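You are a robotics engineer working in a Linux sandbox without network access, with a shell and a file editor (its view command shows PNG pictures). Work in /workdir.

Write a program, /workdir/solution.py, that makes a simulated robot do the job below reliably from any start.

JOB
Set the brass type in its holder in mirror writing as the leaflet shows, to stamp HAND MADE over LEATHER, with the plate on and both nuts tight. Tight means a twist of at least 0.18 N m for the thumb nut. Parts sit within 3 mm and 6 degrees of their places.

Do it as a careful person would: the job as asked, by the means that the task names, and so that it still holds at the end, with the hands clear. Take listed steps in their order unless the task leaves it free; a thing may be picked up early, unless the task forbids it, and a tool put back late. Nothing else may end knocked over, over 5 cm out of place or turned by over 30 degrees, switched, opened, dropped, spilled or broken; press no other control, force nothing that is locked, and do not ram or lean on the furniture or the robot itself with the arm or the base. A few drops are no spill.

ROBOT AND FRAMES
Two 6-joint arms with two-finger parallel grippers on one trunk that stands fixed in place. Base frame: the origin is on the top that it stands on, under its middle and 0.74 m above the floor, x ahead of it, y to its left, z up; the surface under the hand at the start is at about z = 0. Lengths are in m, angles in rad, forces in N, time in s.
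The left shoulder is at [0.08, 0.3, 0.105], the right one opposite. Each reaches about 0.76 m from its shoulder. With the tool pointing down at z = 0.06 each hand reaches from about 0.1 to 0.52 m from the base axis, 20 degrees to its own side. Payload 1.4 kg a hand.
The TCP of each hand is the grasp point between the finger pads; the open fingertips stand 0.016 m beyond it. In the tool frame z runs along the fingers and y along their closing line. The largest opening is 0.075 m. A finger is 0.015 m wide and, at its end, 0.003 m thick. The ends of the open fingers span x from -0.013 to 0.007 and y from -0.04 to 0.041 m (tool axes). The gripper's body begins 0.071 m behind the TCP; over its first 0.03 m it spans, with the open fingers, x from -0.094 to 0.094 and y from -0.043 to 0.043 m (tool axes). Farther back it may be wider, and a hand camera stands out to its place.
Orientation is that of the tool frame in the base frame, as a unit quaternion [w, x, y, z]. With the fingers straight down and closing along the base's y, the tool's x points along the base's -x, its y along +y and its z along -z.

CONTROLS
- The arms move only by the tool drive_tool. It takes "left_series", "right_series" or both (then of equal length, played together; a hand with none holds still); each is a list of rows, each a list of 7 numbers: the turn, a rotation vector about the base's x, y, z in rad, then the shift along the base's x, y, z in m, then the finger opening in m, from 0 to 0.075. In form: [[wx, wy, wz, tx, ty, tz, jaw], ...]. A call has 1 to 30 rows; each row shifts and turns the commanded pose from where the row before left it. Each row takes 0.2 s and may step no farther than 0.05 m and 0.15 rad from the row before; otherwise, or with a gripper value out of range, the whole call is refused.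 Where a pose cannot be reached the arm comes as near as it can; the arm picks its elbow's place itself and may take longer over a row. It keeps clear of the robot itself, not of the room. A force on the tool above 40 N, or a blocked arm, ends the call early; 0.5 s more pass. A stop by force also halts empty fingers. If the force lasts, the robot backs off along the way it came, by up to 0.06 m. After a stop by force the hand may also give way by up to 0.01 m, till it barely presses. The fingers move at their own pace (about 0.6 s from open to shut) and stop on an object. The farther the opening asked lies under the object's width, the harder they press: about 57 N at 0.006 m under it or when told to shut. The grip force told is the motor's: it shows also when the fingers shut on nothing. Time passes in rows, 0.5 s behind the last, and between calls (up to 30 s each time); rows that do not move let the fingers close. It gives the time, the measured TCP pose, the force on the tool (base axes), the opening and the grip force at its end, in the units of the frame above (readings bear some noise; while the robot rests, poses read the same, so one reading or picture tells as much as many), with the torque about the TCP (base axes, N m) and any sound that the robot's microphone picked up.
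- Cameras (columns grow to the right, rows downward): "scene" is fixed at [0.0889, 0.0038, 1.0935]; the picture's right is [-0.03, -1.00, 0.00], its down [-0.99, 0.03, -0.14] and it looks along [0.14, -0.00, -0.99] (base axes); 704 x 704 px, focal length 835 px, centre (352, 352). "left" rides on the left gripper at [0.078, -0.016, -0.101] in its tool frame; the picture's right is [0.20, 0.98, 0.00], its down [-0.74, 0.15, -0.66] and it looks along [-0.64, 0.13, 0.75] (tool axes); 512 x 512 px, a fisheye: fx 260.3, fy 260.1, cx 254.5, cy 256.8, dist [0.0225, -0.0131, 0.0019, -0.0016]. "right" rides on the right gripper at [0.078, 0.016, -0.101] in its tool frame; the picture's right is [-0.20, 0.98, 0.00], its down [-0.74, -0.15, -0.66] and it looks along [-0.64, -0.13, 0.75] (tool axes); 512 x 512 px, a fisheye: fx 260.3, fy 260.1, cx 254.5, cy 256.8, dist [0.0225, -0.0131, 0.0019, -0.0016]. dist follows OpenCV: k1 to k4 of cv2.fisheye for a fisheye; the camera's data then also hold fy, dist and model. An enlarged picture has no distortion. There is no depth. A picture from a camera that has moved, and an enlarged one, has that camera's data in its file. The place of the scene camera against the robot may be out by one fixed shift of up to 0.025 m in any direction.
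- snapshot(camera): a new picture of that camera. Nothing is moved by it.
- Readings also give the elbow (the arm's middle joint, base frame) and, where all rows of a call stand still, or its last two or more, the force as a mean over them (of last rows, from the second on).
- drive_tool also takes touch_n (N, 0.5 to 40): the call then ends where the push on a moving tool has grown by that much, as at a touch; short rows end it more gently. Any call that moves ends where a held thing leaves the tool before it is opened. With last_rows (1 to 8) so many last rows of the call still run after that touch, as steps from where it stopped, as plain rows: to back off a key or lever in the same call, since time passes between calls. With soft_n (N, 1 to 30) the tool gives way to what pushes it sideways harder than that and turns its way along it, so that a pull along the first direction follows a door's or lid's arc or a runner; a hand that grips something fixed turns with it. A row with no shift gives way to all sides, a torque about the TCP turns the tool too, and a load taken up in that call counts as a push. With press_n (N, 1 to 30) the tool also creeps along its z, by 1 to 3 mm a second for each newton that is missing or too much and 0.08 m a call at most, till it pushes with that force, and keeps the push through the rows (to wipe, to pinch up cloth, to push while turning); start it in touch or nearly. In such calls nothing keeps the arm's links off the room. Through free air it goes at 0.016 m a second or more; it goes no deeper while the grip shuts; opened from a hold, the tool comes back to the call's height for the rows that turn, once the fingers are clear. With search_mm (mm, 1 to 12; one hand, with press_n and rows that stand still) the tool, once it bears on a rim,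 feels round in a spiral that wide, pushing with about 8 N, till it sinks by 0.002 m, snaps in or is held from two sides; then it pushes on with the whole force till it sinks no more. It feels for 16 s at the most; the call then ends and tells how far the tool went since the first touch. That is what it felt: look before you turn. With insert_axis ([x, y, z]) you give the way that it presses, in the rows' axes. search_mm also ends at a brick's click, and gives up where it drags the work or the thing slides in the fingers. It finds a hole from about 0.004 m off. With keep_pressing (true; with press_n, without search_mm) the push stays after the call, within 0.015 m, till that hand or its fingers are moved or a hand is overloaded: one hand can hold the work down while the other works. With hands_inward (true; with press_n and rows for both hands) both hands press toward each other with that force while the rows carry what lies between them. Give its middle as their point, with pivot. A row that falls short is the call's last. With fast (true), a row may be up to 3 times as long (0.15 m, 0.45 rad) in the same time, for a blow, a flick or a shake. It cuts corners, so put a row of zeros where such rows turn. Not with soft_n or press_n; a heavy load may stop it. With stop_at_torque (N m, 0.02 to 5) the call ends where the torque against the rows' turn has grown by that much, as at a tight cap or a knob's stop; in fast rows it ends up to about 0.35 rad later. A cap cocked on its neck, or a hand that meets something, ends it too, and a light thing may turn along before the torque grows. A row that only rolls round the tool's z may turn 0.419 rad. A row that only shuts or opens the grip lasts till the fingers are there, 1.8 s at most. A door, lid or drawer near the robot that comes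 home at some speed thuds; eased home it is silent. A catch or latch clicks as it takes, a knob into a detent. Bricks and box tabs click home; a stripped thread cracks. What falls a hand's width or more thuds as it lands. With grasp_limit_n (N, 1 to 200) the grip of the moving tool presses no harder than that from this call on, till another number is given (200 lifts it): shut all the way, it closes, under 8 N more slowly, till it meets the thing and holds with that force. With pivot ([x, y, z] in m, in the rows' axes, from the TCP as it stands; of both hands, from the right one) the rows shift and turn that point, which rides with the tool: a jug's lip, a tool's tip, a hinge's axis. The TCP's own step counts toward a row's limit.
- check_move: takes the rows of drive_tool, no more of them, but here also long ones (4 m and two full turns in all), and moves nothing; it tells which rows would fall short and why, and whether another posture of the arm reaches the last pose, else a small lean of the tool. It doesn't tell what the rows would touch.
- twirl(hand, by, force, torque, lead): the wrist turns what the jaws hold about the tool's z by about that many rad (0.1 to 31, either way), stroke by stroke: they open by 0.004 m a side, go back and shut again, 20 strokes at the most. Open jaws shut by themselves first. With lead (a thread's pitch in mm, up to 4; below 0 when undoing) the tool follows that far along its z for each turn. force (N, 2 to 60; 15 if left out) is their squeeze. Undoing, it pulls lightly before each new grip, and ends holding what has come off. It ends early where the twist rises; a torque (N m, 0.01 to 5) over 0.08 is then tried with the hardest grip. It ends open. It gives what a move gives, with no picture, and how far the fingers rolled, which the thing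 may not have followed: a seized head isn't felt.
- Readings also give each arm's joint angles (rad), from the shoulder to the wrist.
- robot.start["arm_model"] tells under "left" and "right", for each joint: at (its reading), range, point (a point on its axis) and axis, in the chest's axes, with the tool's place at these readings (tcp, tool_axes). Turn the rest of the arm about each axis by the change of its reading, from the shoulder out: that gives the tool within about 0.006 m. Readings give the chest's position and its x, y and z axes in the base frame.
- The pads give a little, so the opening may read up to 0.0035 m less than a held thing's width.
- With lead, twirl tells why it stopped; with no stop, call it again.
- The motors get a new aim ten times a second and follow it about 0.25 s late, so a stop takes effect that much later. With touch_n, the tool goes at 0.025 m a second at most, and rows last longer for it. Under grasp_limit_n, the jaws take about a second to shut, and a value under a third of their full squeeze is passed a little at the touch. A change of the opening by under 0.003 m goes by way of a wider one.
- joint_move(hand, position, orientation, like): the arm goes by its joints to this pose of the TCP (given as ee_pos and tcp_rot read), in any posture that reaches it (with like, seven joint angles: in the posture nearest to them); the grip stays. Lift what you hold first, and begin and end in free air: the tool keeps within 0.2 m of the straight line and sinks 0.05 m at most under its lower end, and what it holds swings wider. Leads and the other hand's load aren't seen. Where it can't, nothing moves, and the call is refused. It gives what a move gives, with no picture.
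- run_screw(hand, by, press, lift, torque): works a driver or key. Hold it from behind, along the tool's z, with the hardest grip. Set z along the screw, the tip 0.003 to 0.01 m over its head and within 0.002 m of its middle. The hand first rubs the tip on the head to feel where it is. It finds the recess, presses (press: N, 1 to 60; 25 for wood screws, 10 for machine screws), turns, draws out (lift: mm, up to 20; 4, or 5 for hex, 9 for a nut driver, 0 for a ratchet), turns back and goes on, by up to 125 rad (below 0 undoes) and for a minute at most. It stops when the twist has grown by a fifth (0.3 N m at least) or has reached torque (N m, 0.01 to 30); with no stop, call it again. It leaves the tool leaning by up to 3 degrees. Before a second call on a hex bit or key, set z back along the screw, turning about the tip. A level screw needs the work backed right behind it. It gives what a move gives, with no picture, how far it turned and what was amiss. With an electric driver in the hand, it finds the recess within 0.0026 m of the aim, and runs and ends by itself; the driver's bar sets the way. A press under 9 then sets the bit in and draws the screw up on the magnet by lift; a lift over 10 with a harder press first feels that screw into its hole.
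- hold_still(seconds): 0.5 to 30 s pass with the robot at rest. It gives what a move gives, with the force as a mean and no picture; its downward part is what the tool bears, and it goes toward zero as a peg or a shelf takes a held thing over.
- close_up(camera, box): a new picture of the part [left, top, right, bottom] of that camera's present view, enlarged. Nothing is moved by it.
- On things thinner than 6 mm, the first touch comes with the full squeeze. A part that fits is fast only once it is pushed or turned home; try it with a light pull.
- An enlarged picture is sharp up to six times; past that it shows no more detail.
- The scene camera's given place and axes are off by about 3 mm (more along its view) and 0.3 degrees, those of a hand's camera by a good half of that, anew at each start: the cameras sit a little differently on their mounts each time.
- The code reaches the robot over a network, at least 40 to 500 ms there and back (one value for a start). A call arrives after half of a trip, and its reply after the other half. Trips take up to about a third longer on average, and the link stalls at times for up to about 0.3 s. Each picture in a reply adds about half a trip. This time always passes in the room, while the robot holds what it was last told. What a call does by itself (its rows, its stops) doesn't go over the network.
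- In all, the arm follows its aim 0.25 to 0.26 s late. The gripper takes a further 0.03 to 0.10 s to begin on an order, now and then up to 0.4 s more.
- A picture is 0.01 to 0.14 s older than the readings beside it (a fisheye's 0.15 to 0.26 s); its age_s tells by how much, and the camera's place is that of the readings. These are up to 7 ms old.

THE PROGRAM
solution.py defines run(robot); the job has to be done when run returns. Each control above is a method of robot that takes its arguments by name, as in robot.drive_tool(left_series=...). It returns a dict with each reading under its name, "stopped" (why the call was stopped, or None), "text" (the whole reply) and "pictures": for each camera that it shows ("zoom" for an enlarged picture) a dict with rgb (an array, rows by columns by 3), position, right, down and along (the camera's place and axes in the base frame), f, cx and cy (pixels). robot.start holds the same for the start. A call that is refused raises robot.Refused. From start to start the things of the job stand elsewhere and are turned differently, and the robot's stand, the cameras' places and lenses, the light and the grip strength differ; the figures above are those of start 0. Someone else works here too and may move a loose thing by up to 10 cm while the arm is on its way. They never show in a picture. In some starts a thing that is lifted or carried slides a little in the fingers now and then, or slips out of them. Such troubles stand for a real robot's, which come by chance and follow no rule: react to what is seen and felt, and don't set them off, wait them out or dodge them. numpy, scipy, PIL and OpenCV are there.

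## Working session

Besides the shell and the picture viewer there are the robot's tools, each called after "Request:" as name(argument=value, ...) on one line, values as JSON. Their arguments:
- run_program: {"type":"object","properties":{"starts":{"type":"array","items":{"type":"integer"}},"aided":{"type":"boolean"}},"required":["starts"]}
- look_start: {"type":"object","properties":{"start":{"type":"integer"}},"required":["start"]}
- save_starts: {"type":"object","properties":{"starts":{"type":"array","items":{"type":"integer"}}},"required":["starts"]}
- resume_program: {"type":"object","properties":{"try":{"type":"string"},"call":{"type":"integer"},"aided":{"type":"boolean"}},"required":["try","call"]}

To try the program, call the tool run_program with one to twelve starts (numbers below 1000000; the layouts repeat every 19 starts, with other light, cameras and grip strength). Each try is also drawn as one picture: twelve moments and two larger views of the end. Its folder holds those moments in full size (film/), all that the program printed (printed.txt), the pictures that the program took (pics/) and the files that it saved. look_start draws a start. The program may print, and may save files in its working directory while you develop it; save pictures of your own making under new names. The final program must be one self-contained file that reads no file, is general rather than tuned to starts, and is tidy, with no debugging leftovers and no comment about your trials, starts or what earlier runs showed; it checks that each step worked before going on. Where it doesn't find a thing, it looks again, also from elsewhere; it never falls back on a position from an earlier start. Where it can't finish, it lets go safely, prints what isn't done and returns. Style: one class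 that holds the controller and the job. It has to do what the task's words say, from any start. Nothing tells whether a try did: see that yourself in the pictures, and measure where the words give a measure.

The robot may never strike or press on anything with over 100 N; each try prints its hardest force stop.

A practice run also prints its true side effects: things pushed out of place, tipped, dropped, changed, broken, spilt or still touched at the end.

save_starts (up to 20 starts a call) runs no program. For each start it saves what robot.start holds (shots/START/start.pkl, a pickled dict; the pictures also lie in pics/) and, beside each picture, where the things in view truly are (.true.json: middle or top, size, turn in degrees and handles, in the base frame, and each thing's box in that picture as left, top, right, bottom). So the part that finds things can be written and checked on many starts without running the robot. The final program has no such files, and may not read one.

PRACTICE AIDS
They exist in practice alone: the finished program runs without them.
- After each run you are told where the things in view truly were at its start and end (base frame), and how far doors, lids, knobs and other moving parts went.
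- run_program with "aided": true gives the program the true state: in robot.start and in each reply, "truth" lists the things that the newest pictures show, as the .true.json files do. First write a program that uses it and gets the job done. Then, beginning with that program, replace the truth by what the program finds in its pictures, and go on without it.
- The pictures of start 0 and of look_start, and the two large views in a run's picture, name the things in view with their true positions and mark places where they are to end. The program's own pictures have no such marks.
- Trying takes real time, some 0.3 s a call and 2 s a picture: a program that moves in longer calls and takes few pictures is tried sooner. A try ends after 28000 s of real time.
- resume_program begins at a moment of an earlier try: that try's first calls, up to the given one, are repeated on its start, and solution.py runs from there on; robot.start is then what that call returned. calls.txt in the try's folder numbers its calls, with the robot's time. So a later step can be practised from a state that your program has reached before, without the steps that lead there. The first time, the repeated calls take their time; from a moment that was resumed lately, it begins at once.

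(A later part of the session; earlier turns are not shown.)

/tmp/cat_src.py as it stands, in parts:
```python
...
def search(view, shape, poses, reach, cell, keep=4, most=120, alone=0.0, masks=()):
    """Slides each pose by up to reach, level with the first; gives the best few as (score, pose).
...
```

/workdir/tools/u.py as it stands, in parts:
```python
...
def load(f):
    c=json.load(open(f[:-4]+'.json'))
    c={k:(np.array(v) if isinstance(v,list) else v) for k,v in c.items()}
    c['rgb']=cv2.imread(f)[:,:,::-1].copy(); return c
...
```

View /tmp/m.png

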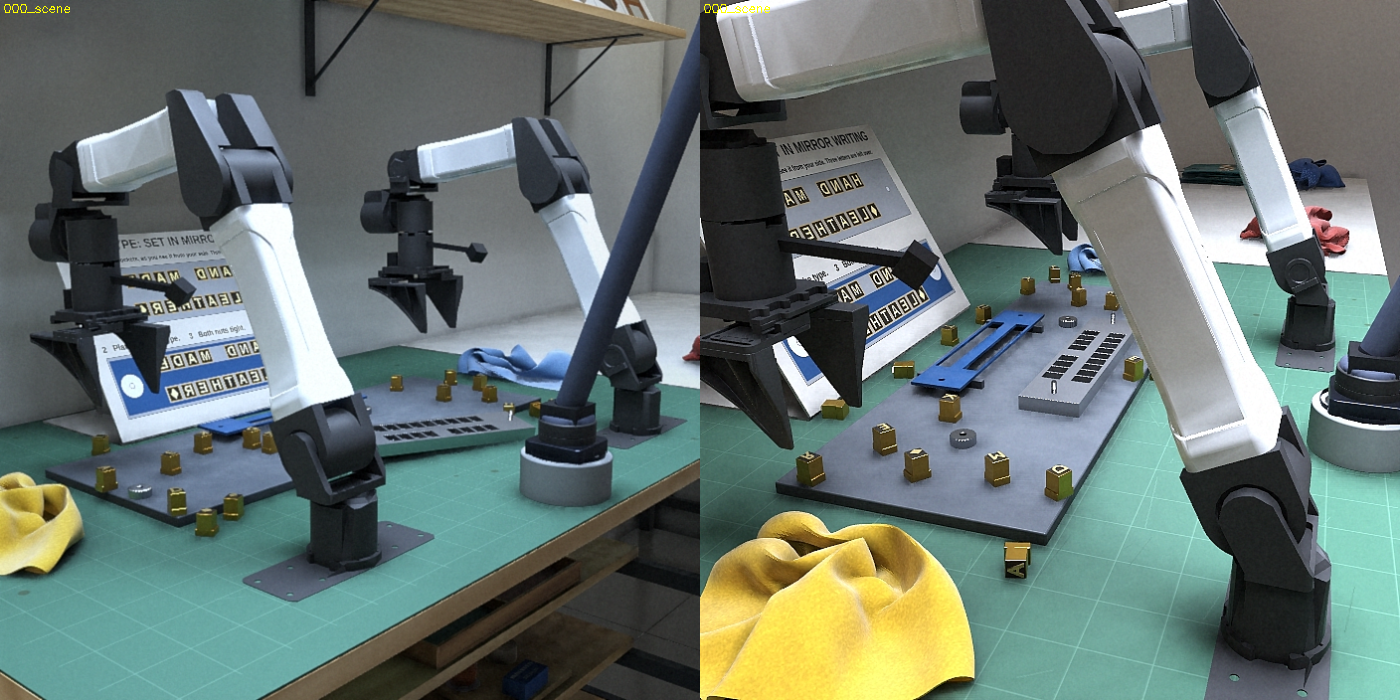

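```bash
cd /workdir; sed -n 1,175p src/e_find.py
```

```text
# ---------------------------------------------------------------- finding the parts

AT_REST = ((0.003, 0.003, 0.001), (0.8, 0.8, 6))     # the doubt (m, degrees) about a part on a known floor
FROM_HAND = ((0.004, 0.004, 0.002), (1, 1, 6))
ASKEW = (0.006, 8)
HEIGHTS = np.arange(0.008, 0.062, 0.0075)       # at which the middle of a part that lies askew is looked for
MM, TEMPLATE_HALF = 0.001, 19


def resting(corners, R, xy, floor):
    """The pose of a part with the turn R that stands on the floor."""
    return pose(R, (*xy[:2], floor - (corners @ R[2]).min()))


def headings(R, span, step):
    return [rz(a) @ R for a in np.radians(np.arange(0, span, step))]


def levelled(T):
    """The nearest pose with its z straight up."""
    return pose(swing(T[:3, 2], UP) @ T[:3, :3], T[:3, 3])


def beyond(T, half, points):
    """How far the points lie outside a rectangle round the pose T (below zero inside it)."""
    return (abs(apply(inv(T), points)[..., :2]) - half).max(-1)


def glyph_images(cell=0.0004, half=0.0068):
    n, images = round(2 * half / cell), {}
    for letter, outlines in OUTLINES.items():
        image = np.zeros((8 * n, 8 * n), np.float32)
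        cv2.fillPoly(image, [np.round((o + half) / cell * 8).astype(np.int32) for o in outlines], 1.0)
        images[letter] = cv2.GaussianBlur(cv2.resize(image, (n, n), interpolation=cv2.INTER_AREA), (0, 0), 0.8)
    return images


GLYPH_IMAGES = glyph_images()


def read_letter(view, T):
    """The letters that a piece's face may bear, as (likeness, letter, pose), the likeliest first."""
    found = []
    for quarter in range(4):
        turned = T @ pose(rz(quarter * np.pi / 2))
        face, _ = flatten(view, turned @ shift(z=PIECE_FACE), (-0.0078, -0.0078), (0.0079, 0.0079), 0.0004)
        bright, yellow = face[..., 0] + face[..., 1], np.sqrt(np.maximum(face[..., 0] - face[..., 2], 0) + 4)
        found += [(max(float(cv2.matchTemplate(shade, glyph, cv2.TM_CCOEFF_NORMED).max()) for shade in (bright, yellow)),
                   letter, turned) for letter, glyph in GLYPH_IMAGES.items()]
    return sorted(found, key=lambda f: -f[0])


def legible(guesses):
    """Whether the first of these guesses is a good match, and clearly better than any other letter."""
    likeness, letter, _ = guesses[0]
    return likeness > max(0.76, next(other for other, rival, _ in guesses if rival != letter) + 0.035)


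def brassiness(view, image):
    """How much each colour is like brass (0 to 1); where the view allows for glare, pale colours count too."""
    red, green, blue = np.moveaxis(image, -1, 0)
    yellow = (red - blue) / (red + green + blue + 40) * (green > 0.6 * red)
    if view.glare:
        return np.maximum((yellow - 0.02) / 0.05, (np.minimum(red, green) - 200) / 25).clip(0, 1)
    return ((yellow - 0.07) / 0.07).clip(0, 1)


def colours(view, points):
    return sample(view.smooth, pixels(view, points)[None])[0]


def brass_spots(view, z, masks, faces=()):
    """The middles, at the height z, of the piece-sized patches of brass in the view's part of the table.

    Brass on the masks does not count, but for more of it on the faces than a letter accounts for.
    """
    cell = 0.002
    brass, shown = flatten(changed(view, smooth=brassiness(view, view.smooth)), shift(z=z), view.low, view.high, cell)
    masked, on_face = (hidden(solids, grid_on(shift(z=z), view.low, view.high, cell), view.pose[:3, 3]) for solids in (masks, faces))
    brass = shown * np.where(masked, (2 * brass - 1) * on_face, brass)
    near, around = cv2.GaussianBlur(brass, (0, 0), 3), cv2.blur(brass, (41, 41))
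    j, i = np.nonzero((near == cv2.dilate(near, np.ones((7, 7)))) & (near > 0.2) & (around < 0.45))
    return at_height(np.c_[i, j] * cell + view.low, z)[np.argsort(-near[j, i])]


def brass_match(view, T):
    """How much of a piece's outline is filled with brass, and how much of the strip round it."""
    inside = apply(T, box_corners(*[np.linspace(-h, h, 5) for h in (0.0065, 0.0065, 0.0105)]))
    around = apply(T, box_corners(*[np.linspace(-h, h, 7) for h in (0.0105, 0.0115, 0.015)]))
    around = around[~covered(view, placed(T, PIECES[None].solids, 0.001) + view.decoys, around)]
    shown = [points[in_sight(view, points)] for points in (inside, around)]
    return [float(brassiness(view, colours(view, points)).mean()) if len(points) else 0.0 for points in shown]


def end_doubt(view, T):
    """How much the colour of the end that shows tells against a piece's pose: its foot is all brass, its face not."""
    facing = unit(apply(inv(T), view.pose[:3, 3]))[2]
    points = apply(T, box_corners(*[np.linspace(-0.006, 0.006, 7)] * 2, (PIECE_FACE if facing > 0 else PIECE_BOTTOM,)))
    shade = colours(view, points[shown]) if (shown := in_sight(view, points)).sum() > 20 and abs(facing) > 0.2 else None
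    if shade is None:
        return 0.0
    dim, bright = np.percentile(shade[:, 0] - shade[:, 2], (15, 85))
    mottled = np.interp((bright - dim) / (abs(bright) + 8), (0.3, 0.6), (0, 1))
    return 0.25 * (1 - mottled if facing > 0 else mottled) + np.interp(facing, (0.5, 0.7), (0, 0.07))


def fit_piece(view, T, prior, width):
    """Fits a piece near the pose T, with its letter if that can be read; its score tells how well."""
    fit = changed(refine([view], PIECES[None], T, upright_spread(T, *prior), width), letter=None)
    faced = fit.pose[:3, 2] @ unit(view.pose[:3, 3] - T[:3, 3]) > 0.35 and fit.share > 0.4
    if faced and legible(guesses := read_letter(view, fit.pose)):
        likeness, letter, _ = guesses[0]
        fit = changed(best_of(refine([view], PIECES[letter], B, upright_spread(B, *prior), width / 2)
                              for other, same, B in guesses[:4] if same == letter and other > likeness - 0.05), letter=letter)
    inside, outside = brass_match(view, fit.pose)
    fit.score = fit.share * min(1, inside / 0.3) * min(1, fit.count / 80) + 0.3 * (inside - 1) - 0.6 * outside \
        + (0.2 if fit.letter else -end_doubt(view, fit.pose))
    return fit


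def knurling(view, T):
    """How clearly a nut that is seen edge-on shows stripes across its rim, as an addition to its score."""
    facing = unit(apply(inv(T), view.pose[:3, 3]))
    if abs(facing[2]) > 0.37:
        return 0.0
    a = math.atan2(facing[1], facing[0]) + np.linspace(-0.9, 0.9, 48)
    rim = [at_height(NUT_RADIUS * np.c_[np.cos(a), np.sin(a)], z) for z in np.linspace(-0.003, 0.003, 5)]
    shade = np.sqrt(sample(view.smooth, pixels(view, apply(T, rim))).mean(2) + 10)
    stripes = np.median(abs(np.median(shade - cv2.blur(shade, (7, 1)), axis=0)))
    return float(np.interp(stripes, (0.03, 0.1, 0.3), (-0.4, 0, 0.15)))


def fit_nut(view, T, prior, width):
    """Fits a nut near the pose T; its score tells how well, and how free of colour its upper half is."""
    fit = refine([view], NUT, T, upright_spread(T, *prior), width)
    upper = apply(fit.pose, at_height(ring(0.008), 0)) + 0.003 * UP
    colour = np.median(colours(view, upper), axis=0)
    tint = float(np.ptp(colour) / (colour.sum() + 40))
    faces = refine([view], NUT_FACES, fit.pose, spread(0.0003, 0.5), 0)        # glare drowns the outer rim
    share = max(fit.share, 0.5 * (fit.share + faces.share) if faces.count > 75 else 0)
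    fit.letter, fit.score = None, share * min(1, fit.count / 80) - 4 * max(0, tint - 0.09) + knurling(view, fit.pose)
    return fit


def floor_under(slab, points):
    return np.where(beyond(slab, SLAB_HALF, points) < 0, SLAB_TOP, 0.0)


def unsupported(kind, T, slab, floor):
    """How far a part on this floor would reach into the slab, or have its middle beyond the slab's edge."""
    if floor:
        return beyond(slab, SLAB_HALF, T[:3, 3])
    return -beyond(slab, SLAB_HALF, apply(T, kind.corners)).min()


def part_at(view, kind, spot, slab, reach, prior):
    """The piece or nut at rest on the slab or the mat that shows near this spot."""
    cell = max(min(pixel_size(view, spot), 0.0007), 0.0004, reach / 40)
    best = Record(score=-1.0)
    for turns in kind.turns:
        for floor in (0.0, SLAB_TOP):
            poses = [resting(kind.corners, R, along_ray(view, spot, floor + 0.01), floor) for R in turns]
            if unsupported(kind, poses[0], slab, floor) < reach + 0.005:
                for _, T in search(view, kind.shape, poses, reach, cell, 2, 80):
                    fit = kind.fit(view, T, prior, 2 * cell)
                    fit.score -= np.interp(unsupported(kind, fit.pose, slab, floor), (0.002, 0.008), (0, 0.3))
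                    best = max(best, fit, key=lambda fit: fit.score)
        if best.score > 0.85 and best.letter:
            break
    return best


def tumble_templates(kind):
    """For each of the kind's tumbles a row, with cells of a millimetre: its edges by direction, its sides and its face."""
    size = np.full(2, 2 * TEMPLATE_HALF + 1)
```

```bash
cd /workdir; python3 - <<'E'
import json,glob,re,numpy as np
seen={}
for f in glob.glob('shots/*/pics/000_scene.json')+glob.glob('runs/*/pics/000_scene.json'):
    s=int(re.search(r'(?:shots/|start)(\d+)',f)[1]); seen[s]=json.load(open(f))
for s,d in sorted(seen.items(),key=lambda x:x[1]['position'][2]):
    print(s,s%19,np.round(d['position'],2),np.round(d['along'],2),round(d['f']),end=' | ' if 0 else '\n')
E
```

```text
64 7 [-0.52  0.92  0.36] [ 0.66 -0.73 -0.18] 967
118 4 [0.06 0.74 0.37] [ 0.3  -0.89 -0.35] 804
47 9 [-0.17  0.59  0.4 ] [ 0.61 -0.73 -0.31] 777
107 12 [ 0.01 -0.93  0.42] [ 0.3   0.87 -0.38] 677
72 15 [-0.5  -0.93  0.65] [ 0.58  0.7  -0.41] 951
105 10 [0.01 0.6  0.68] [ 0.28 -0.72 -0.64] 809
111 16 [-0.23 -0.39  0.7 ] [ 0.61  0.51 -0.61] 967
50 12 [-0.28  0.41  0.71] [ 0.62 -0.52 -0.59] 967
100 5 [-0.21  0.42  0.73] [ 0.55 -0.48 -0.68] 846
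115 1 [ 0.1  -0.58  0.74] [ 0.16  0.68 -0.71] 796
3 3 [-0.23  0.47  0.75] [ 0.44 -0.6  -0.67] 967
48 10 [-0.06  0.35  0.88] [ 0.32 -0.43 -0.85] 751
10 10 [0.   0.36 0.9 ] [ 0.27 -0.43 -0.86] 745
18 18 [-0.03  0.38  0.91] [ 0.24 -0.5  -0.83] 749
113 18 [-0.    0.35  0.94] [ 0.22 -0.47 -0.86] 746
56 18 [0.   0.35 0.94] [ 0.21 -0.46 -0.86] 746
9 9 [0.05 0.05 0.96] [ 0.32 -0.07 -0.94] 792
104 9 [0.14 0.07 0.98] [ 0.24 -0.07 -0.97] 733
4 4 [0.04 0.16 0.99] [ 0.34 -0.17 -0.92] 832
14 14 [-0.06  0.1   0.99] [ 0.29 -0.17 -0.94] 822
52 14 [-0.    0.14  0.99] [ 0.22 -0.19 -0.96] 765
70 13 [-0.1   0.06  1.  ] [ 0.41 -0.08 -0.91] 879
101 6 [-0.07 -0.05  1.  ] [ 0.31  0.06 -0.95] 799
112 17 [-0.03  0.11  1.  ] [ 0.31 -0.11 -0.94] 771
20 1 [-0.03 -0.08  1.  ] [ 0.26  0.12 -0.96] 788
44 6 [-0.07 -0.    1.  ] [ 0.27 -0.01 -0.96] 803
32 13 [-0.08  0.06  1.  ] [ 0.35 -0.07 -0.94] 842
24 5 [0.07 0.14 1.01] [ 0.26 -0.14 -0.96] 826
119 5 [0.06 0.11 1.01] [ 0.26 -0.12 -0.96] 817
21 2 [-0.06  0.02  1.01] [ 0.31 -0.03 -0.95] 814
6 6 [-0.02 -0.04  1.01] [ 0.26  0.06 -0.96] 804
8 8 [-0.02  0.05  1.01] [ 0.3  -0.07 -0.95] 712
2 2 [-0.04  0.03  1.02] [ 0.28 -0.04 -0.96] 789
5 5 [0.1  0.11 1.02] [ 0.22 -0.12 -0.97] 804
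71 14 [0.02 0.04 1.02] [ 0.23 -0.08 -0.97] 738
46 8 [0.02 0.   1.03] [ 0.27 -0.   -0.96] 797
109 14 [ 0.03 -0.05  1.03] [ 0.18  0.04 -0.98] 713
11 11 [-0.05 -0.09  1.04] [ 0.25  0.01 -0.97] 728
1 1 [0.07 0.04 1.04] [ 0.19 -0.04 -0.98] 880
60 3 [-0.1   0.06  1.04] [ 0.24 -0.14 -0.96] 919
58 1 [0.07 0.06 1.04] [ 0.18 -0.05 -0.98] 830
55 17 [0.04 0.01 1.04] [ 0.26  0.   -0.97] 770
17 17 [0.04 0.01 1.04] [ 0.26  0.01 -0.97] 768
42 4 [ 0.13 -0.1   1.04] [ 0.19  0.03 -0.98] 713
108 13 [0.06 0.08 1.04] [ 0.21 -0.07 -0.98] 788
103 8 [ 0.12 -0.03  1.05] [ 0.19  0.01 -0.98] 786
116 2 [ 0.09 -0.01  1.05] [ 0.16  0.03 -0.99] 750
22 3 [-0.09 -0.02  1.06] [ 0.32 -0.06 -0.95] 735
117 3 [-0.06 -0.08  1.07] [ 0.28 -0.01 -0.96] 730
102 7 [-0.02 -0.74  1.08] [ 0.2   0.58 -0.79] 967
26 7 [-0.18  0.67  1.09] [ 0.35 -0.53 -0.77] 967
0 0 [0.09 0.   1.09] [ 0.14 -0.   -0.99] 835
13 13 [-0.29 -0.63  1.09] [ 0.45  0.48 -0.75] 967
7 7 [-0.17 -0.18  1.3 ] [ 0.32  0.21 -0.92] 956
106 11 [-0.27  0.06  1.32] [ 0.35 -0.1  -0.93] 967
34 15 [-0.21 -0.23  1.32] [ 0.34  0.15 -0.93] 964
110 15 [-0.2  -0.2   1.33] [ 0.33  0.12 -0.94] 947
54 16 [-0.08  0.1   1.35] [ 0.27 -0.01 -0.96] 967
16 16 [-0.01  0.1   1.36] [ 0.21 -0.01 -0.98] 967
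15 15 [-0.11 -0.06  1.37] [ 0.26  0.02 -0.96] 943
19 0 [-0.21 -0.08  1.38] [ 0.36  0.02 -0.93] 967
49 11 [-0.08  0.01  1.38] [ 0.2  -0.05 -0.98] 952
114 0 [-0.09 -0.29  1.39] [ 0.32  0.16 -0.93] 967
12 12 [-0.25 -0.94  1.52] [ 0.31  0.48 -0.82] 967
```

```bash
cd /workdir; sed -n 175,400p src/e_find.py
```

```text
    size = np.full(2, 2 * TEMPLATE_HALF + 1)
    above = Record(pose=pose(np.diag([1, -1, -1]), 0.17 * UP), dist=None, focal=(170, -170), centre=TEMPLATE_HALF,
                   size=size + 9, blockers=[])
    rows = []
    for T in map(pose, kind.tumbles):
        points, along, _ = seen_edges(above, NUT_KNURLED if kind is NUT_KIND else kind.shape, T)
        uv, ahead = (pixels(above, apply(T, p)) for p in (points, points + 1e-4 * along))
        layers = np.zeros((10, *size), np.float32)
        np.add.at(layers, (way_of(ahead - uv), *np.round(uv).astype(int).T[::-1]), 1 / crowding(uv, 0.8))
        face = at_height(rectangle((0.0075, 0.0075)), PIECE_SHOULDER) * (T[2, 2] > 0.1)
        for layer, corners in zip(layers[8:], (kind.corners, face)):
            cv2.fillConvexPoly(layer, cv2.convexHull(np.int32(8 * pixels(above, apply(T, corners)))), 1.0, shift=3)
        layers[8] -= layers[9]
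        rows.append(sparse.csr_matrix(layers.ravel()))
    return sparse.vstack(rows)


def tumble_search(view, kind, middle, reach):
    """The poses round the middle, turned any way, that match the picture's edges and its brass best, as (score, pose)."""
    kind.templates = tumble_templates(kind) if kind.templates is None else kind.templates
    n, plane = round(reach / MM), pose(swing(UP, unit(view.pose[:3, 3] - middle)), middle)
    grid = (plane, np.full(2, -TEMPLATE_HALF - n) * MM, np.full(2, TEMPLATE_HALF + n + 0.5) * MM, MM)
    image, shown = flatten(view, *grid, view.blockers)
    brass, odd = brassiness(view, image), ~covered(view, view.decoys, grid_on(*grid))
    colour = np.array([np.minimum(2 * brass - 1, 0.2 + odd), 0.6 * brass * odd]) * 0.06 * (kind is PIECE_KIND)
    layers = np.float32(np.r_[edge_maps(image, shown) * (0.6 + 0.4 * odd) - 0.12, colour] * shown)
    windows = np.lib.stride_tricks.sliding_window_view(layers, (2 * n + 1, 2 * n + 1), (1, 2))
    scores = kind.templates @ windows.reshape(-1, (2 * n + 1) ** 2)
    j, i = np.divmod(scores.argmax(1), 2 * n + 1)
    return [(scores[k].max(), plane @ pose(kind.tumbles[k], ((i[k] - n) * MM, (j[k] - n) * MM, 0)))
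            for k in np.argsort(-scores.max(1))[:60]]


def part_askew(view, kind, eye, spot, reach):
    """The piece or nut, turned any way, that shows near the ray from the eye through the spot."""
    view, ground = changed(view, glare=False), placed(np.eye(4), view.ground, 0.004)

    def footing(T):
        """One if a part with this pose would rest on something, and less if it would hang in the air or be inside."""
        below = hidden(ground, T[:3, 3] - 0.012 * UP, T[:3, 3])
        return 1.0 if below and distance(view.ground, T[:3, 3]) > 0.0015 else 0.65

    middles = [m for m in (eye + np.outer((HEIGHTS - eye[2]) / (spot[2] - eye[2]), spot - eye)) if in_view(view, pixels(view, m))]
    found = [(score * footing(T), T) for middle in middles for score, T in tumble_search(view, kind, middle, reach)]
    starts, best = [], Record(score=-1.0, worth=0.0)
    for _, T in sorted(found, key=lambda f: -f[0]):
        if len(starts) < 24 and not any(alike(kind, T, B) for B in starts):
            starts.append(T)
            fit = kind.fit(view, T, ASKEW, 0.0018)
            fit.worth = worth_of(view, kind, fit) * footing(fit.pose)
            best = fit if fit.worth > max(best.worth, 25) else best
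    return best


def worth_of(view, kind, fit):
    """How much of the picture a part's fit explains, and how well."""
    return evidence(view, PIECES[fit.letter] if kind is PIECE_KIND else kind.shape, fit.pose) * max(0.0, fit.score)


def alike(kind, A, B):
    """Whether a piece or a nut looks much the same in the two poses."""
    same = np.diag(A[:3, :3].T @ B[:3, :3])
    return apart(A, B) < 0.015 and (min(abs(same[0]), same[2]) if kind is PIECE_KIND else abs(same[2])) > 0.94


def nut_spots(view, z):
    """The places at the height z in the view's part of the table that show a nut's outline, as (score, place)."""
    found, bare, size = [], changed(view, blockers=[]), view.high - view.low
    counts = np.ceil(size / 0.09).astype(int)
    for middle in at_height((np.argwhere(np.ones(counts)) + 0.5) / counts * size + view.low, z):
        for turns in NUT_KIND.turns:
            poses = [pose(R, middle) for R in turns]
            found += search(bare, NUT, poses, 0.05, max(0.0007, pixel_size(view, middle)), 2, 70, alone=0.011)
    return [(score, T[:3, 3]) for score, T in found if score > 0.1 and in_sight(view, T[None, :3, 3] + 0.005 * UP)[0]]


def part_for(kind, fit, askew=False):
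    """A loose part; it is askew if it does not rest in one of its usual ways."""
    return Record(kind=kind, pose=fit.pose, letter=fit.letter, askew=askew, seen_close=False)


def shows(view, places):
    """At which places of its part of the table the view would show a small part."""
    inside = ((places[:, :2] > view.low) & (places[:, :2] < view.high)).all(1)
    return inside & np.all([in_sight(view, places + d) for d in box_corners(*[(-0.01, 0.01)] * 2, (0.004,))], axis=0)


def near_any(T, places):
    return any(np.linalg.norm((T[:3, 3] - place)[:2]) < 0.008 for place in places)


def outlines_of(parts, grow):
    return [s for part in parts for s in placed(part.pose, part.kind.shape.solids, grow)]


def rival_of(view, kind, fit, slab):
    """The other kind of small part, and its fit in the same place."""
    other = NUT_KIND if kind is PIECE_KIND else PIECE_KIND
    return other, part_at(view, other, fit.pose[:3, 3], slab, 0.01, AT_REST)


def small_parts(views, slab):
    """The pieces and nuts that the views show at rest on the slab or the mat."""
    parts = []

    def add(view, kind, spot, reach):
        if not covered(view, outlines_of(parts, 0.003), spot[None])[0]:
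            fit = part_at(view, kind, spot, slab, reach, AT_REST)
            if fit.score > kind.least_score and not fit.letter:
                kind, fit = max((kind, fit), rival_of(view, kind, fit, slab), key=lambda found: found[1].score)
            if fit.score > kind.least_score + 0.1 and all(apart(fit.pose, p.pose) > 0.015 for p in parts):
                parts.append(part_for(kind, fit))

    for view in views:
        for spot in brass_spots(view, 0.02, view.blockers):
            add(view, PIECE_KIND, spot, 0.014)
    spots = [(score, spot, view) for view in views for score, spot in nut_spots(view, 0.012)]
    for score, spot, view in sorted(spots, key=lambda s: -s[0])[:40]:
        add(view, NUT_KIND, spot, 0.005)
    return parts


def stray_parts(view, kind):
    """The part of this kind, if any, that the view shows best askew or on top of something, other than its decoys."""
    if kind is PIECE_KIND:
        spots = brass_spots(changed(view, glare=False), 0.0, view.decoys, view.faces)
    else:
        spots = [spot for _, spot in sorted(nut_spots(view, 0.022) + nut_spots(view, 0.042), key=lambda s: -s[0])
                 if not covered(view, view.decoys, spot)]
    fits = [part_askew(view, kind, view.pose[:3, 3], spot, 0.011) for spot in spots[:4]]
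    note("askew", kind.name, [(spot.round(3).tolist(), "%.2f %.0f" % (fit.score, fit.worth)) for spot, fit in zip(spots, fits)])
    fits = [fit for fit in fits if fit.score > kind.least_score + 0.05 and distance(view.decoys, fit.pose[:3, 3]) > 0.001]
    return [changed(part_for(kind, fit, askew=True), seen_from=view.pose[:3, 3])
            for fit in sorted(fits, key=lambda fit: fit.worth)[-1:]]


def find_slab(view):
    """The slab, as high or low as it seems to the camera."""
    poses = [pose(rz(np.radians(a)), (0.33, 0, SLAB_TOP + dz)) for dz in (0, -0.015, 0.015) for a in range(-110, -69)]
    return best_of(refine([view], SLAB, T, spread(0.015, (0.1, 0.1, 2)), 0.006)
                   for _, T in search(view, SLAB, poses, 0.25, 0.004))


def find_leaflet(view, slab):
    poses = [slab @ pose(rz(np.radians(a)), (0, 0.18, -SLAB_TOP)) for a in range(-15, 16)]
    return best_of(refine([view], LEAFLET, T, spread((0.02, 0.02, 0.001), (0.5, 0.2, 2)), 0.005)
                   for _, T in search(view, LEAFLET, poses, 0.15, 0.004))


def bedded(view, slab, T):
    """The holder that shows at T, as it comes to rest on the slab, the mat or both."""
    bottom = box_corners(np.linspace(-0.14, 0.14, 57), np.linspace(-0.033, 0.033, 9), (0,))
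    for _ in range(2):
        T = levelled(T)
        points = apply(T, bottom)
        plane = linprog([0, 0, 1], -at_height((points - T[:3, 3])[:, :2], 1), -floor_under(slab, points),
                        bounds=(None, None)).x
        T = pose(swing(UP, unit(np.r_[-plane[:2], 1])) @ T[:3, :3], along_ray(view, T[:3, 3], plane[2] + HOLDER_THICKNESS))
    return T


def find_long_part(view, tiles, shape, slab, span, rest=shift(z=0.027)):
    """The fits of the holder or the plate that lie about as high and as tilted as the pose rest."""
    fits = []
    poses = [pose(R, (*slab[:2, 3], rest[2, 3])) for R in headings(rest[:3, :3], 180, 1.5)]
    for _, T in search(changed(view, blockers=[]), shape, poses, 0.36, 0.003, 8, masks=view.blockers):
        coarse = refine([view], shape, T, spread((0.01, 0.01, 0.008), (3, 4, 2)), 0.004)
        near = [tile for tile in tiles if in_view(tile, pixels(tile, apply(coarse.pose, shape.points))).mean() > 0.15]
        for R in headings(np.eye(3), span, 180) if near and coarse.share > 0.3 else ():
            B = coarse.pose @ pose(R)
            fits.append(refine(near, shape, B, spread((0.01, 0.01, 0.005), (3, 4, 2)), 0.0015))
            fits[-1].views = near
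    return [fit for fit in fits if fit.count > 0.2 * len(shape.points)]


def still_there(views, shape, T):
    fit = refine(views, shape, T, spread(0.003, 0.7), 0.002)
    return fit.share > 0.75 and fit.count > 0.2 * len(shape.points) and apart(fit.pose, T) < 0.005


def find_near(view, shape, T, metres, degrees, tries):
    """A large part that is about that far from the pose T."""
    guesses = np.r_[np.zeros((1, 4)), np.random.default_rng(0).normal(size=(tries, 4))]
    poses = [shift(z=metres * g[0]) @ T @ pose(turn(np.radians(degrees) * g[1:])) for g in guesses]
    cell = max(pixel_size(view, T[:3, 3]), metres / 8)
    return best_of(refine([view], shape, B, spread(metres, degrees), 2.5 * cell, T)
                   for _, B in search(view, shape, poses, 3 * metres, cell, 2 + tries // 40))


def on_bars(T, slab):
    """Whether a plate with this pose lies level on its bars."""
    return angle(T[:3, 2], UP) < 0.04 and apart(T, slab @ PLATE_ON_BARS) < 0.025


def find_plate(view, tiles, slab, doubted, least):
    """The plate, on its bars or wherever else it has come to lie, if it fits by at least that share; or None."""
    fits = []
    for rest in (shift(z=0.027), shift(z=0.045), pose(rx(0.4), 0.028 * UP), pose(rx(-0.4), 0.028 * UP)):
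        fits += [fit for fit in find_long_part(view, tiles, PLATE, slab, 180, rest)
                 if blueness(view, fit.pose) > 0.12 and (fit.share > 0.8 or not near_any(fit.pose, doubted))]
        note("plate", round(best_of(fits).share, 2), best_of(fits).share and best_of(fits).pose[:3, 3].round(3))
        if (fit := best_of(fits)).share > 0.8:
            break
    if fit.share < least:
        return None
    plate = part_for(PLATE_KIND, changed(fit, letter=None), askew=not on_bars(fit.pose, slab))
    if not plate.askew:
        plate.pose = levelled(pose(fit.pose[:3, :3], along_ray(view, fit.pose[:3, 3], (slab @ PLATE_ON_BARS)[2, 3])))
    return plate


def blueness(view, T):
    """How blue the plate's middle bar is, if it has the pose T."""
    red, green, blue = colours(view, apply(T, box_corners(np.linspace(-0.1, 0.1, 15), (0,), (0,)))).T
    return float(np.median((blue - red) / (red + green + blue + 40)))


def fit_plate(view, T, prior, width):
    fit = refine([view], PLATE, T, upright_spread(T, *prior), width)
    fit.letter, fit.score = None, fit.share
    return fit
```

```bash
cd /workdir; cat > tools/lg2.sh <<'E'
#!/bin/sh
# lg2.sh RUN a b [width]: short log
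awk -v a=$2 -v b=$3 '$1>=a && $1<=b' /workdir/runs/$1/log.txt | grep -vE "^[0-9]+ [0-9/]+ (same|travel|holder share|held near|above|width|cal |over|held letter|down off|held share|seated|eased|seat |stroke (True|False)|nut share|check |holder votes|corners|home in|set down|empty)" | sed -E 's#^([0-9]+) ([0-9]+)/([0-9]+)/([0-9]+)#\1 \4#; s/(calibrated \[[^]]*\]).*/\1/; s/(survey \[[^]]*\]).*/\1/; s/joints allow.*\] \[/[/; s/ +/ /g' | cut -c1-${4:-120}
E
for s in 118 47 ; do echo == $s; sh tools/lg2.sh 032_start$s 0 999 | head -75; done
```

```text
== 118
12 5 plate 0.93 [ 0.441 -0.125 0.02 ]
12 11 holder [0.92, 0.53, 0.4, 0.29, 0.37, 0.41, 0.46, 0.36]
12 36 survey ['nut']
30 48 calibrated [1 1 1 1 1 1 1 1 1 1 1 1]
50 59 calibrated [1 1 1 1 1 1 1 1 1 1 1]
53 61 sweep [ 0.433 -0.21 0.02 ] [('H', False, [0.499, -0.255, 0.013]), ('nut', False, [0.371, -0.248, 0.017])]
53 65 askew nut [([0.334, -0.176, 0.042], '-1.00 0'), ([0.42, -0.182, 0.042], '-1.00 0')]
53 65 sweep [ 0.433 -0.21 0.02 ] []
59 67 sweep [0.308 0.066 0.02 ] [('nut', False, [0.36, 0.123, 0.016])]
59 67 take plate left moves 1 cost 1.15 [ 0.433 -0.107 0.027] tool pitch 29 side 0 head 90
62 68 relocate None None score 0.98 [-0.5 0.3 0.6 0.1 0.1 0. ] 
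68 68 DROP plate 1.0
70 68 slip left [ 0.306 -0.071 0.082]
71 68 TROUBLE a part slipped out of the fingers
86 72 plate 0.34 [ 0.338 -0.126 0.021]
86 75 plate 0.34 [ 0.338 -0.126 0.021]
86 78 plate 0.88 [ 0.353 -0.123 0.022]
86 87 holder [0.92, 0.48, 0.35, 0.38, 0.36, 0.43, 0.46, 0.43]
86 112 survey ['nut']
86 120 take plate right moves 2 cost 4.17 [ 0.353 -0.123 0.022] tool pitch -13 side -22 head 83
89 121 relocate None None score 0.94 [15.5 10.8 3.9 0.5 -0.7 0.5] ASKEW
89 124 take plate right moves 2 cost 3.30 [ 0.345 -0.108 0.029] tool pitch 21 side 8 head -94
93 125 relocate None None score 0.84 [ 4.8 -2.9 -0.1 -0.8 0.3 -0.2] ASKEW
93 128 take plate right moves 2 cost 3.42 [ 0.347 -0.103 0.028] tool pitch -0 side 7 head -92
95 129 relocate None None score 0.87 [-3. 1. 0.2 0.4 0. 0. ] ASKEW
95 132 take plate right moves 2 cost 2.76 [ 0.346 -0.106 0.029] tool pitch 14 side 7 head -93
97 132 relocate None None score 0.88 [ 0.9 -0.4 -0.4 0.2 -0.1 0. ] ASKEW
100 135 TROUBLE the grip missed a plate
114 141 plate 0.35 [ 0.327 -0.115 0.028]
114 145 plate 0.35 [ 0.327 -0.115 0.028]
114 149 plate 0.88 [ 0.363 -0.162 0.01 ]
114 158 holder [0.84, 0.74, 0.44, 0.4, 0.41, 0.43, 0.46, 0.41]
114 183 survey ['nut']
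118 199 relocate None None score 0.46 [ 5.2 20. 5.1 -2.6 1.5 2. ] ASKEW
118 199 TROUBLE a plate is not where it was
132 204 plate 0.35 [ 0.338 -0.125 0.022]
132 208 plate 0.35 [ 0.338 -0.125 0.022]
132 211 plate 0.87 [ 0.362 -0.161 0.01 ]
132 220 holder [0.84, 0.74, 0.42, 0.38, 0.41, 0.41, 0.47, 0.45]
132 245 survey ['nut']
135 265 relocate None None score 0.63 [ 1. 10.9 1.7 -1.9 0.6 -0.4] ASKEW
135 280 take plate right moves 2 cost 5.12 [ 0.353 -0.16 0.016] tool pitch -0 side 5 head -91
138 281 relocate None None score 0.69 [ 1.7 10.7 7.6 -0.3 0.5 -0.4] ASKEW
138 293 take plate right moves 2 cost 3.99 [ 0.345 -0.158 0.027] tool pitch -24 side -19 head 80
142 294 relocate None None score 0.73 [17.8 1.9 4.8 8.8 -1.2 0.8] ASKEW
142 294 take plate right moves 2 cost 4.21 [ 0.346 -0.14 0.031] tool pitch -29 side -28 head 74
144 295 relocate None None score 0.79 [19. -0.2 -0.7 3.9 0.6 -0.5] ASKEW
144 297 take plate right moves 2 cost 3.74 [ 0.346 -0.121 0.031] tool pitch -24 side -18 head 80
146 297 relocate None None score 0.88 [14.4 0.2 -1.9 -7.5 -0.6 0.4] ASKEW
149 300 TROUBLE the grip missed a plate
163 305 plate 0.47 [ 0.345 -0.088 0.023]
163 308 plate 0.47 [ 0.345 -0.088 0.023]
163 312 plate 0.9 [ 0.359 -0.121 0.021]
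163 318 holder [0.93, 0.48, 0.35, 0.78, 0.35, 0.36, 0.4, 0.44]
163 342 survey ['nut']
== 47
12 5 plate 0.0 0.0
12 8 plate 0.3 [ 0.339 -0.39 0.042]
12 11 plate 0.3 [ 0.339 -0.39 0.042]
12 14 plate 0.3 [ 0.339 -0.39 0.042]
12 20 holder [0.29, 0.29, 0.28, 0.43, 0.32, 0.3, 0.29, 0.28]
16 22 holder [0.91, 0.6, 0.71, 0.73, 0.44, 0.44, 0.55, 0.5]
16 32 survey ['nut']
33 40 calibrated [1 1 1 1 1 1]
56 47 calibrated [1 1 1 1 1 1]
62 48 plate 0.0 0.0
62 49 plate 0.59 [0.537 0.029 0.046]
62 50 plate 0.59 [0.537 0.029 0.046]
62 51 plate 0.59 [0.537 0.029 0.046]
68 53 plate 0.97 [ 0.428 -0.042 0.025]
73 53 sweep [0.405 0.077 0.02 ] [('K', False, [0.395, 0.146, 0.025])]
73 54 askew nut []
73 54 sweep [0.405 0.077 0.02 ] []
78 55 sweep [ 0.406 -0.073 0.02 ] [('piece', False, [0.36, -0.161, 0.024]), ('A', False, [0.362, -0.12, 0.025]), ('E', F
78 61 askew nut [([0.455, -0.155, 0.042], '-1.00 0'), ([0.399, -0.13, 0.042], '-1.00 0'), ([0.498, -0.072, 0.022], '-1.0
78 61 sweep [ 0.406 -0.073 0.02 ] []
80 62 sweep [ 0.407 -0.248 0.02 ] [('piece', False, [0.322, -0.273, 0.024])]
80 64 askew nut [([0.336, -0.171, 0.042], '-1.00 0')]
80 64 sweep [ 0.407 -0.248 0.02 ] []
82 64 sweep [ 0.508 -0.373 0.008] []
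82 67 askew nut [([0.459, -0.386, 0.042], '-1.00 0'), ([0.458, -0.387, 0.022], '-1.00 0')]
82 67 sweep [ 0.508 -0.373 0.008] []
88 68 sweep [0.205 0.075 0.008] [('*', False, [0.243, 0.103, 0.024]), ('N', False, [0.199, 0.039, 0.013]), ('piece', Fal
88 74 askew nut [([0.277, 0.108, 0.042], '-1.00 0'), ([0.241, 0.117, 0.022], '-1.00 0'), ([0.269, 0.051, 0.042], '-1.00 
88 74 sweep [0.205 0.075 0.008] []
92 75 sweep [0.303 0.251 0.02 ] [('*', False, [0.266, 0.208, 0.025])]
92 77 askew nut [([0.394, 0.296, 0.042], '-1.00 0')]
92 77 sweep [0.303 0.251 0.02 ] []
96 79 sweep [0.478 0.327 0.04 ] [('D', False, [0.408, 0.297, 0.024]), ('nut', False, [0.455, 0.226, 0.017])]
96 80 take plate left moves 1 cost 0.93 [ 0.428 -0.042 0.027] tool pitch 29 side 0 head 88
98 80 relocate None None score 0.97 [ 2.9 -0.6 -1.1 0.1 0.2 -0.2] 
104 80 DROP plate 0.4
106 80 slip left [ 0.38 -0.034 0.082]
107 80 TROUBLE a part slipped out of the fingers
122 84 plate 0.0 0.0
122 88 plate 0.29 [ 0.339 -0.39 0.042]
122 91 plate 0.29 [ 0.339 -0.39 0.042]
122 95 plate 0.29 [ 0.339 -0.39 0.042]
122 101 holder [0.28, 0.27, 0.28, 0.42, 0.31, 0.3, 0.27, 0.29]
122 115 survey ['nut']
126 117 plate 0.0 0.0
126 118 plate 0.0 0.0
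126 119 plate 0.5 [ 0.631 -0.337 0.008]
126 121 plate 0.5 [ 0.631 -0.337 0.008]
132 122 plate 0.86 [ 0.394 -0.031 0.028]
132 122 take plate right moves 2 cost 2.96 [ 0.394 -0.031 0.028] tool pitch 29 side 12 head -100
135 123 relocate None None score 0.94 [-7.7 3.5 6. 3.2 -1.3 0.4] ASKEW
140 123 stage 0 [ 0.43 -0.023 0.027] tip 0 pitch 38 side 0 head -90
147 124 relocate None None score 0.93 [ 0.6 -2.7 -0.4 0.3 -0.4 -0. ] 
147 124 take plate right moves 1 cost 0.98 [ 0.433 -0.022 0.027] tool pitch 29 side 0 head -90
149 124 relocate None None score 0.96 [-0.5 0.6 -0.3 0.4 0.1 -0.1] 
162 125 pushed [ 0.21 0.03 5.52 -0.21 -0.41 -0.31]
165 125 plate share 0.98 [-0.24 -0.04 -0.09 -0.26 -0.46 -0.16]
167 126 take nut left moves 1 cost 1.27 [0.455 0.226 0.017] tool pitch 0 side 0 head -94
170 126 relocate None None score 0.78 [-0.2 0.1 -0. -1.7 0.1 3.7] 
175 127 DROP nut 1.0
177 127 slip left [0.297 0.092 0.089]
178 127 TROUBLE a part slipped out of the fingers
191 140 holder [0.27, 0.28, 0.27, 0.29, 0.34, 0.27, 0.3, 0.28]
191 155 survey ['nut']
194 157 sweep [0.304 0.101 0.04 ] [('K', False, [0.395, 0.145, 0.024]), ('nut', False, [0.249, 0.143, 0.017])]
194 164 askew nut [([0.32, 0.01, 0.042], '-1.00 0'), ([0.321, 0.028, 0.042], '-1.00 0'), ([0.251, 0.092, 0.042], '-1.00 
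194 164 sweep [0.304 0.101 0.04 ] []
196 166 sweep [0.179 0.1 0.008] []
196 166 askew nut []
196 166 sweep [0.179 0.1 0.008] []
198 167 sweep [0.404 0.127 0.02 ] []
198 167 askew nut []
198 167 sweep [0.404 0.127 0.02 ] []
200 169 sweep [ 0.405 -0.023 0.02 ] []
200 169 askew nut []
```

```bash
cd /workdir; for s in 107 72; do echo == $s; sh tools/lg2.sh 032_start$s 0 999 110| grep -v "askew nut\|sweep.*\[\]$" | head -62; done;  echo == 47; sh tools/lg2.sh 032_start47 200 999 110| grep -v "askew nut\|sweep.*\[\]$" | head -40
```

```text
== 107
12 5 plate 0.88 [ 0.438 -0.151 0.022]
12 11 holder [0.89, 0.47, 0.27, 0.24, 0.25, 0.38, 0.26, 0.27]
12 28 survey ['nut']
29 40 calibrated [1 1 1 1 1 1 1 1 1 1 1 1]
51 51 calibrated [1 1 1 1 1 1 1 1 1 1 1 1]
80 96 sweep [0.129 0.035 0.008] [('*', False, [0.2, 0.032, 0.012])]
84 101 sweep [ 0.28 -0.013 0.02 ] [('nut', False, [0.279, 0.0, 0.017])]
84 101 take plate right moves 1 cost 0.78 [ 0.432 -0.161 0.027] tool pitch 14 side -0 head -89
86 101 relocate None None score 0.98 [-2.2 -1.2 1.8 0.9 -0. -0.4] 
91 102 DROP plate 1.0
93 102 slip right [ 0.311 -0.19 0.089]
94 102 TROUBLE a part slipped out of the fingers
107 106 plate 0.23 [ 0.263 -0.178 0.022]
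107 110 plate 0.25 [ 0.247 -0.23 0.044]
107 113 plate 0.25 [ 0.247 -0.23 0.044]
107 117 plate 0.84 [ 0.27 -0.189 0.028]
107 127 holder [0.29, 0.25, 0.29, 0.27, 0.26, 0.24, 0.21, 0.23]
107 149 survey []
108 155 take plate right moves 2 cost 4.27 [ 0.27 -0.189 0.028] tool pitch 0 side 36 head 94
111 155 relocate None None score 0.96 [ 0.7 -0.7 -0.1 -2.9 -0. 0.1] ASKEW
111 160 take plate right moves 2 cost 3.47 [ 0.27 -0.188 0.028] tool pitch -0 side 24 head 111
113 161 relocate None None score 0.99 [ 0.3 -0.6 -0.5 0.1 -0.5 0.2] ASKEW
117 166 stage 0 [ 0.432 -0.161 0.027] tip 0 pitch 0 side 0 head -89
125 166 relocate None None score 0.98 [ 1.7 -0.4 1.6 -0.9 0. 0.2] 
125 167 take plate right moves 1 cost 0.90 [ 0.432 -0.162 0.029] tool pitch 0 side 1 head -89
127 167 relocate None None score 0.97 [ 0.8 0.1 0.1 -0.4 -0. -0. ] 
140 169 pushed [-0.67 0.3 3.81 -0.08 0.37 -0.16]
143 169 plate share 0.95 [-1.32 0.24 -1.03 -0.07 0.19 -0.07]
143 169 take nut right moves 1 cost 0.70 [0.279 0. 0.017] tool pitch -0 side -0 head 151
145 170 relocate None None score 0.73 [ 2.1 -0.5 1.1 0.1 0.3 -0.9] 
150 171 DROP nut 0.7
152 171 slip right [ 0.311 -0.218 0.092]
153 171 TROUBLE a part slipped out of the fingers
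166 183 holder [0.79, 0.27, 0.34, 0.21, 0.24, 0.24, 0.19, 0.18]
166 208 survey []
166 208 take nut right moves 1 cost 1.20 [ 0.445 -0.466 0.017] tool pitch -0 side -0 head 59
169 209 relocate None None score 0.79 [ 0.7 -5.2 2.1 0.5 -0.1 -8. ] 
183 211 pushed [ 0.35 0.15 7.06 0.32 0.62 -0.03]
185 211 stroke right 29
187 211 TROUBLE a nut is not on its stud
201 223 holder [0.79, 0.28, 0.33, 0.2, 0.25, 0.24, 0.17, 0.16]
201 243 survey ['nut']
204 248 sweep [ 0.306 -0.063 0.04 ] [('nut', True, [0.305, -0.073, 0.043])]
205 248 take nut right moves 0 cost 1.06 [ 0.305 -0.073 0.043] tool pitch 14 side -0 head -112
208 250 tipped 0.88 67 rest -0.01 0
208 250 relocate None None score 0.88 [ 2.6 -0.3 -0.6 -1.8 -3.6 3.9] ASKEW
212 250 stage 0 [0.295 0.007 0.026] tip 47 pitch 14 side -0 head -122
219 251 relocate None None score 0.80 [6. 9.4 0.6 0.1 0.1 2.8] 
219 251 take nut right moves 1 cost 0.80 [0.301 0.017 0.017] tool pitch -0 side 0 head 153
221 251 relocate None None score 0.77 [-0.1 -2.6 1.1 -0. 0.4 -0.8] 
235 253 pushed [ 0.77 -0.49 4.16 -0.08 -0.42 -0.27]
237 253 stroke right 29
293 255 stopped stopped in row 3 (right hand): the torque grew by the amount asked; the commanded pose is now 
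311 255 firm True [0.18 0.14 0.19 0.17 0.22 0.4 0.24 0.3 0.34 0.37 0.43 0.48]
315 256 Traceback (most recent call last):
== 72
12 4 plate 0.0 0.0
12 7 plate 0.0 0.0
12 10 plate 0.0 0.0
12 13 plate 0.0 0.0
12 18 holder [0.9, 0.64, 0.78, 0.43, 0.48, 0.9, 0.46, 0.39]
12 26 survey ['nut']
19 28 TROUBLE the hand did not get where it was sent
33 32 plate 0.0 0.0
33 35 plate 0.0 0.0
33 38 plate 0.0 0.0
33 41 plate 0.0 0.0
33 46 holder [0.9, 0.66, 0.41, 0.49, 0.9, 0.43, 0.44, 0.38]
33 54 survey ['nut']
53 61 calibrated [1 1 1 1 1 1]
77 69 calibrated [1 1 1 1 1 1]
83 70 plate 0.97 [ 0.394 -0.057 0.027]
87 71 sweep [ 0.291 -0.031 0.02 ] [('E', False, [0.338, 0.053, 0.025]), ('A', False, [0.24, -0.072, 0.025]), (
91 84 sweep [0.416 0.119 0.02 ] [('nut', True, [0.452, 0.144, 0.012])]
103 102 sweep [ 0.266 -0.181 0.02 ] [('H', False, [0.253, -0.229, 0.024]), ('M', False, [0.22, -0.173, 0.025])
103 102 take plate right moves 2 cost 2.27 [ 0.394 -0.057 0.027] tool pitch 21 side -3 head -89
106 103 relocate None None score 0.95 [-1.9 0.3 0.7 3.9 0.2 -0. ] 
112 103 DROP plate 0.7
114 103 slip right [0.22 0.012 0.073]
115 103 TROUBLE a part slipped out of the fingers
130 107 plate 0.53 [0.179 0.037 0.023]
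130 112 plate 0.53 [0.179 0.037 0.023]
130 115 plate 0.53 [0.179 0.037 0.023]
130 119 plate 0.95 [0.209 0.024 0.028]
130 126 holder [0.88, 0.49, 0.43, 0.48, 0.44, 0.44, 0.49, 0.35]
130 140 survey []
131 140 take plate left moves 2 cost 3.58 [0.209 0.024 0.028] tool pitch 21 side 23 head 85
135 141 relocate None None score 0.95 [-6.5 1.5 5. 1.2 0.4 0.1] ASKEW
140 142 stage 0 [ 0.391 -0.056 0.027] tip 0 pitch 20 side -0 head 90
148 142 relocate None None score 0.96 [-1.2 -0.6 2.9 0.9 0.3 -0.2] 
148 142 take plate left moves 1 cost 1.34 [ 0.392 -0.058 0.03 ] tool pitch 21 side -1 head 90
150 142 relocate None None score 0.96 [-0.9 0.2 -0.6 -0.8 0.1 -0.1] 
167 144 pushed [-0.88 0.05 6.52 -0.47 0.81 0.05]
170 144 plate share 0.93 [ 0.14 0.22 0.36 -0.12 -0.56 -0.13]
170 144 take nut left moves 0 cost 1.06 [0.452 0.144 0.012] tool pitch 14 side 0 head 176
173 146 tipped 1.02 53 rest 0.59 26
173 146 relocate None None score 1.02 [-0.9 -3.6 2.6 -0.9 2.5 -8.2] ASKEW
176 146 stage 0 [0.267 0.144 0.026] tip 47 pitch 14 side 0 head 92
183 146 relocate None None score 0.79 [-4.7 1.2 0.3 0.4 1. 93.3] 
184 147 take nut left moves 1 cost 0.59 [0.268 0.148 0.017] tool pitch 0 side -0 head 93
187 147 relocate None None score 0.74 [-0.4 0.1 -1.1 0. -0.5 -2.4] 
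195 148 DROP nut 0.4
197 148 slip left [0.222 0.059 0.083]
198 148 TROUBLE a part slipped out of the fingers
213 160 holder [0.6, 0.89, 0.54, 0.37, 0.36, 0.39, 0.35, 0.38]
213 172 survey ['nut']
221 187 sweep [0.166 0.119 0.04 ] [('nut', True, [0.214, 0.064, 0.02])]
221 187 take nut left moves 0 cost 1.04 [0.214 0.064 0.02 ] tool pitch 0 side 0 head 32
224 189 tipped 0.89 46 rest 0.61 17
224 189 relocate None None score 0.89 [ 3.8 -0.1 4. 54.5 -171.1 0.5] ASKEW
227 189 stage 0 [0.266 0.004 0.027] tip 90 pitch -0 side 0 head -148
235 189 relocate None None score 0.86 [ 1.3 0.6 8.3 81.8 -44.9 -44.7] 
238 190 take nut right moves 1 cost 1.93 [ 0.295 -0.235 0.017] tool pitch 0 side 0 head -91
242 190 relocate None None score 0.80 [-0.2 -0. 1.3 -1.3 0.3 8.4] 
243 190 take nut right moves 1 cost 1.27 [ 0.295 -0.234 0.017] tool pitch 0 side 0 head -113
246 190 relocate None None score 0.82 [ 0.2 -0.4 0.7 0. -0.1 -6.4] 
246 191 take nut right moves 1 cost 1.16 [ 0.295 -0.234 0.017] tool pitch 0 side 1 head -89
249 191 relocate None None score 0.78 [-0.5 -0.4 0.8 -0.2 0.1 5.3] 
== 47
202 170 sweep [0.278 0.251 0.02 ] [('piece', False, [0.199, 0.262, 0.009])]
217 187 sweep [0.505 0.027 0.008] [('piece', False, [0.538, 0.069, 0.009])]
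233 212 take nut right moves 1 cost 1.12 [0.249 0.143 0.017] tool pitch 0 side 0 head -0
237 212 relocate None None score 0.78 [ 0.2 -2. -0.5 0.1 -0.3 3.1] 
240 212 take nut left moves 1 cost 1.24 [0.25 0.141 0.017] tool pitch 0 side 0 head 63
244 213 relocate None None score 0.71 [-0.3 1.7 -0. 0.7 0.7 -0.9] 
256 214 pushed [ 0.65 -0.42 7.2 -0.15 -0.44 0.03]
260 215 pushed [-0.68 -0.34 5.06 -0.22 -0.31 0.05]
262 215 stroke left 29
314 216 stopped stopped in row 15 (left hand): the torque grew by the amount asked; the commanded pose is now 
330 216 firm True [0.13 0.17 0.22 0.36 0.3 0.25 0.33 0.37 0.36 0.43]
334 217 Traceback (most recent call last):
```

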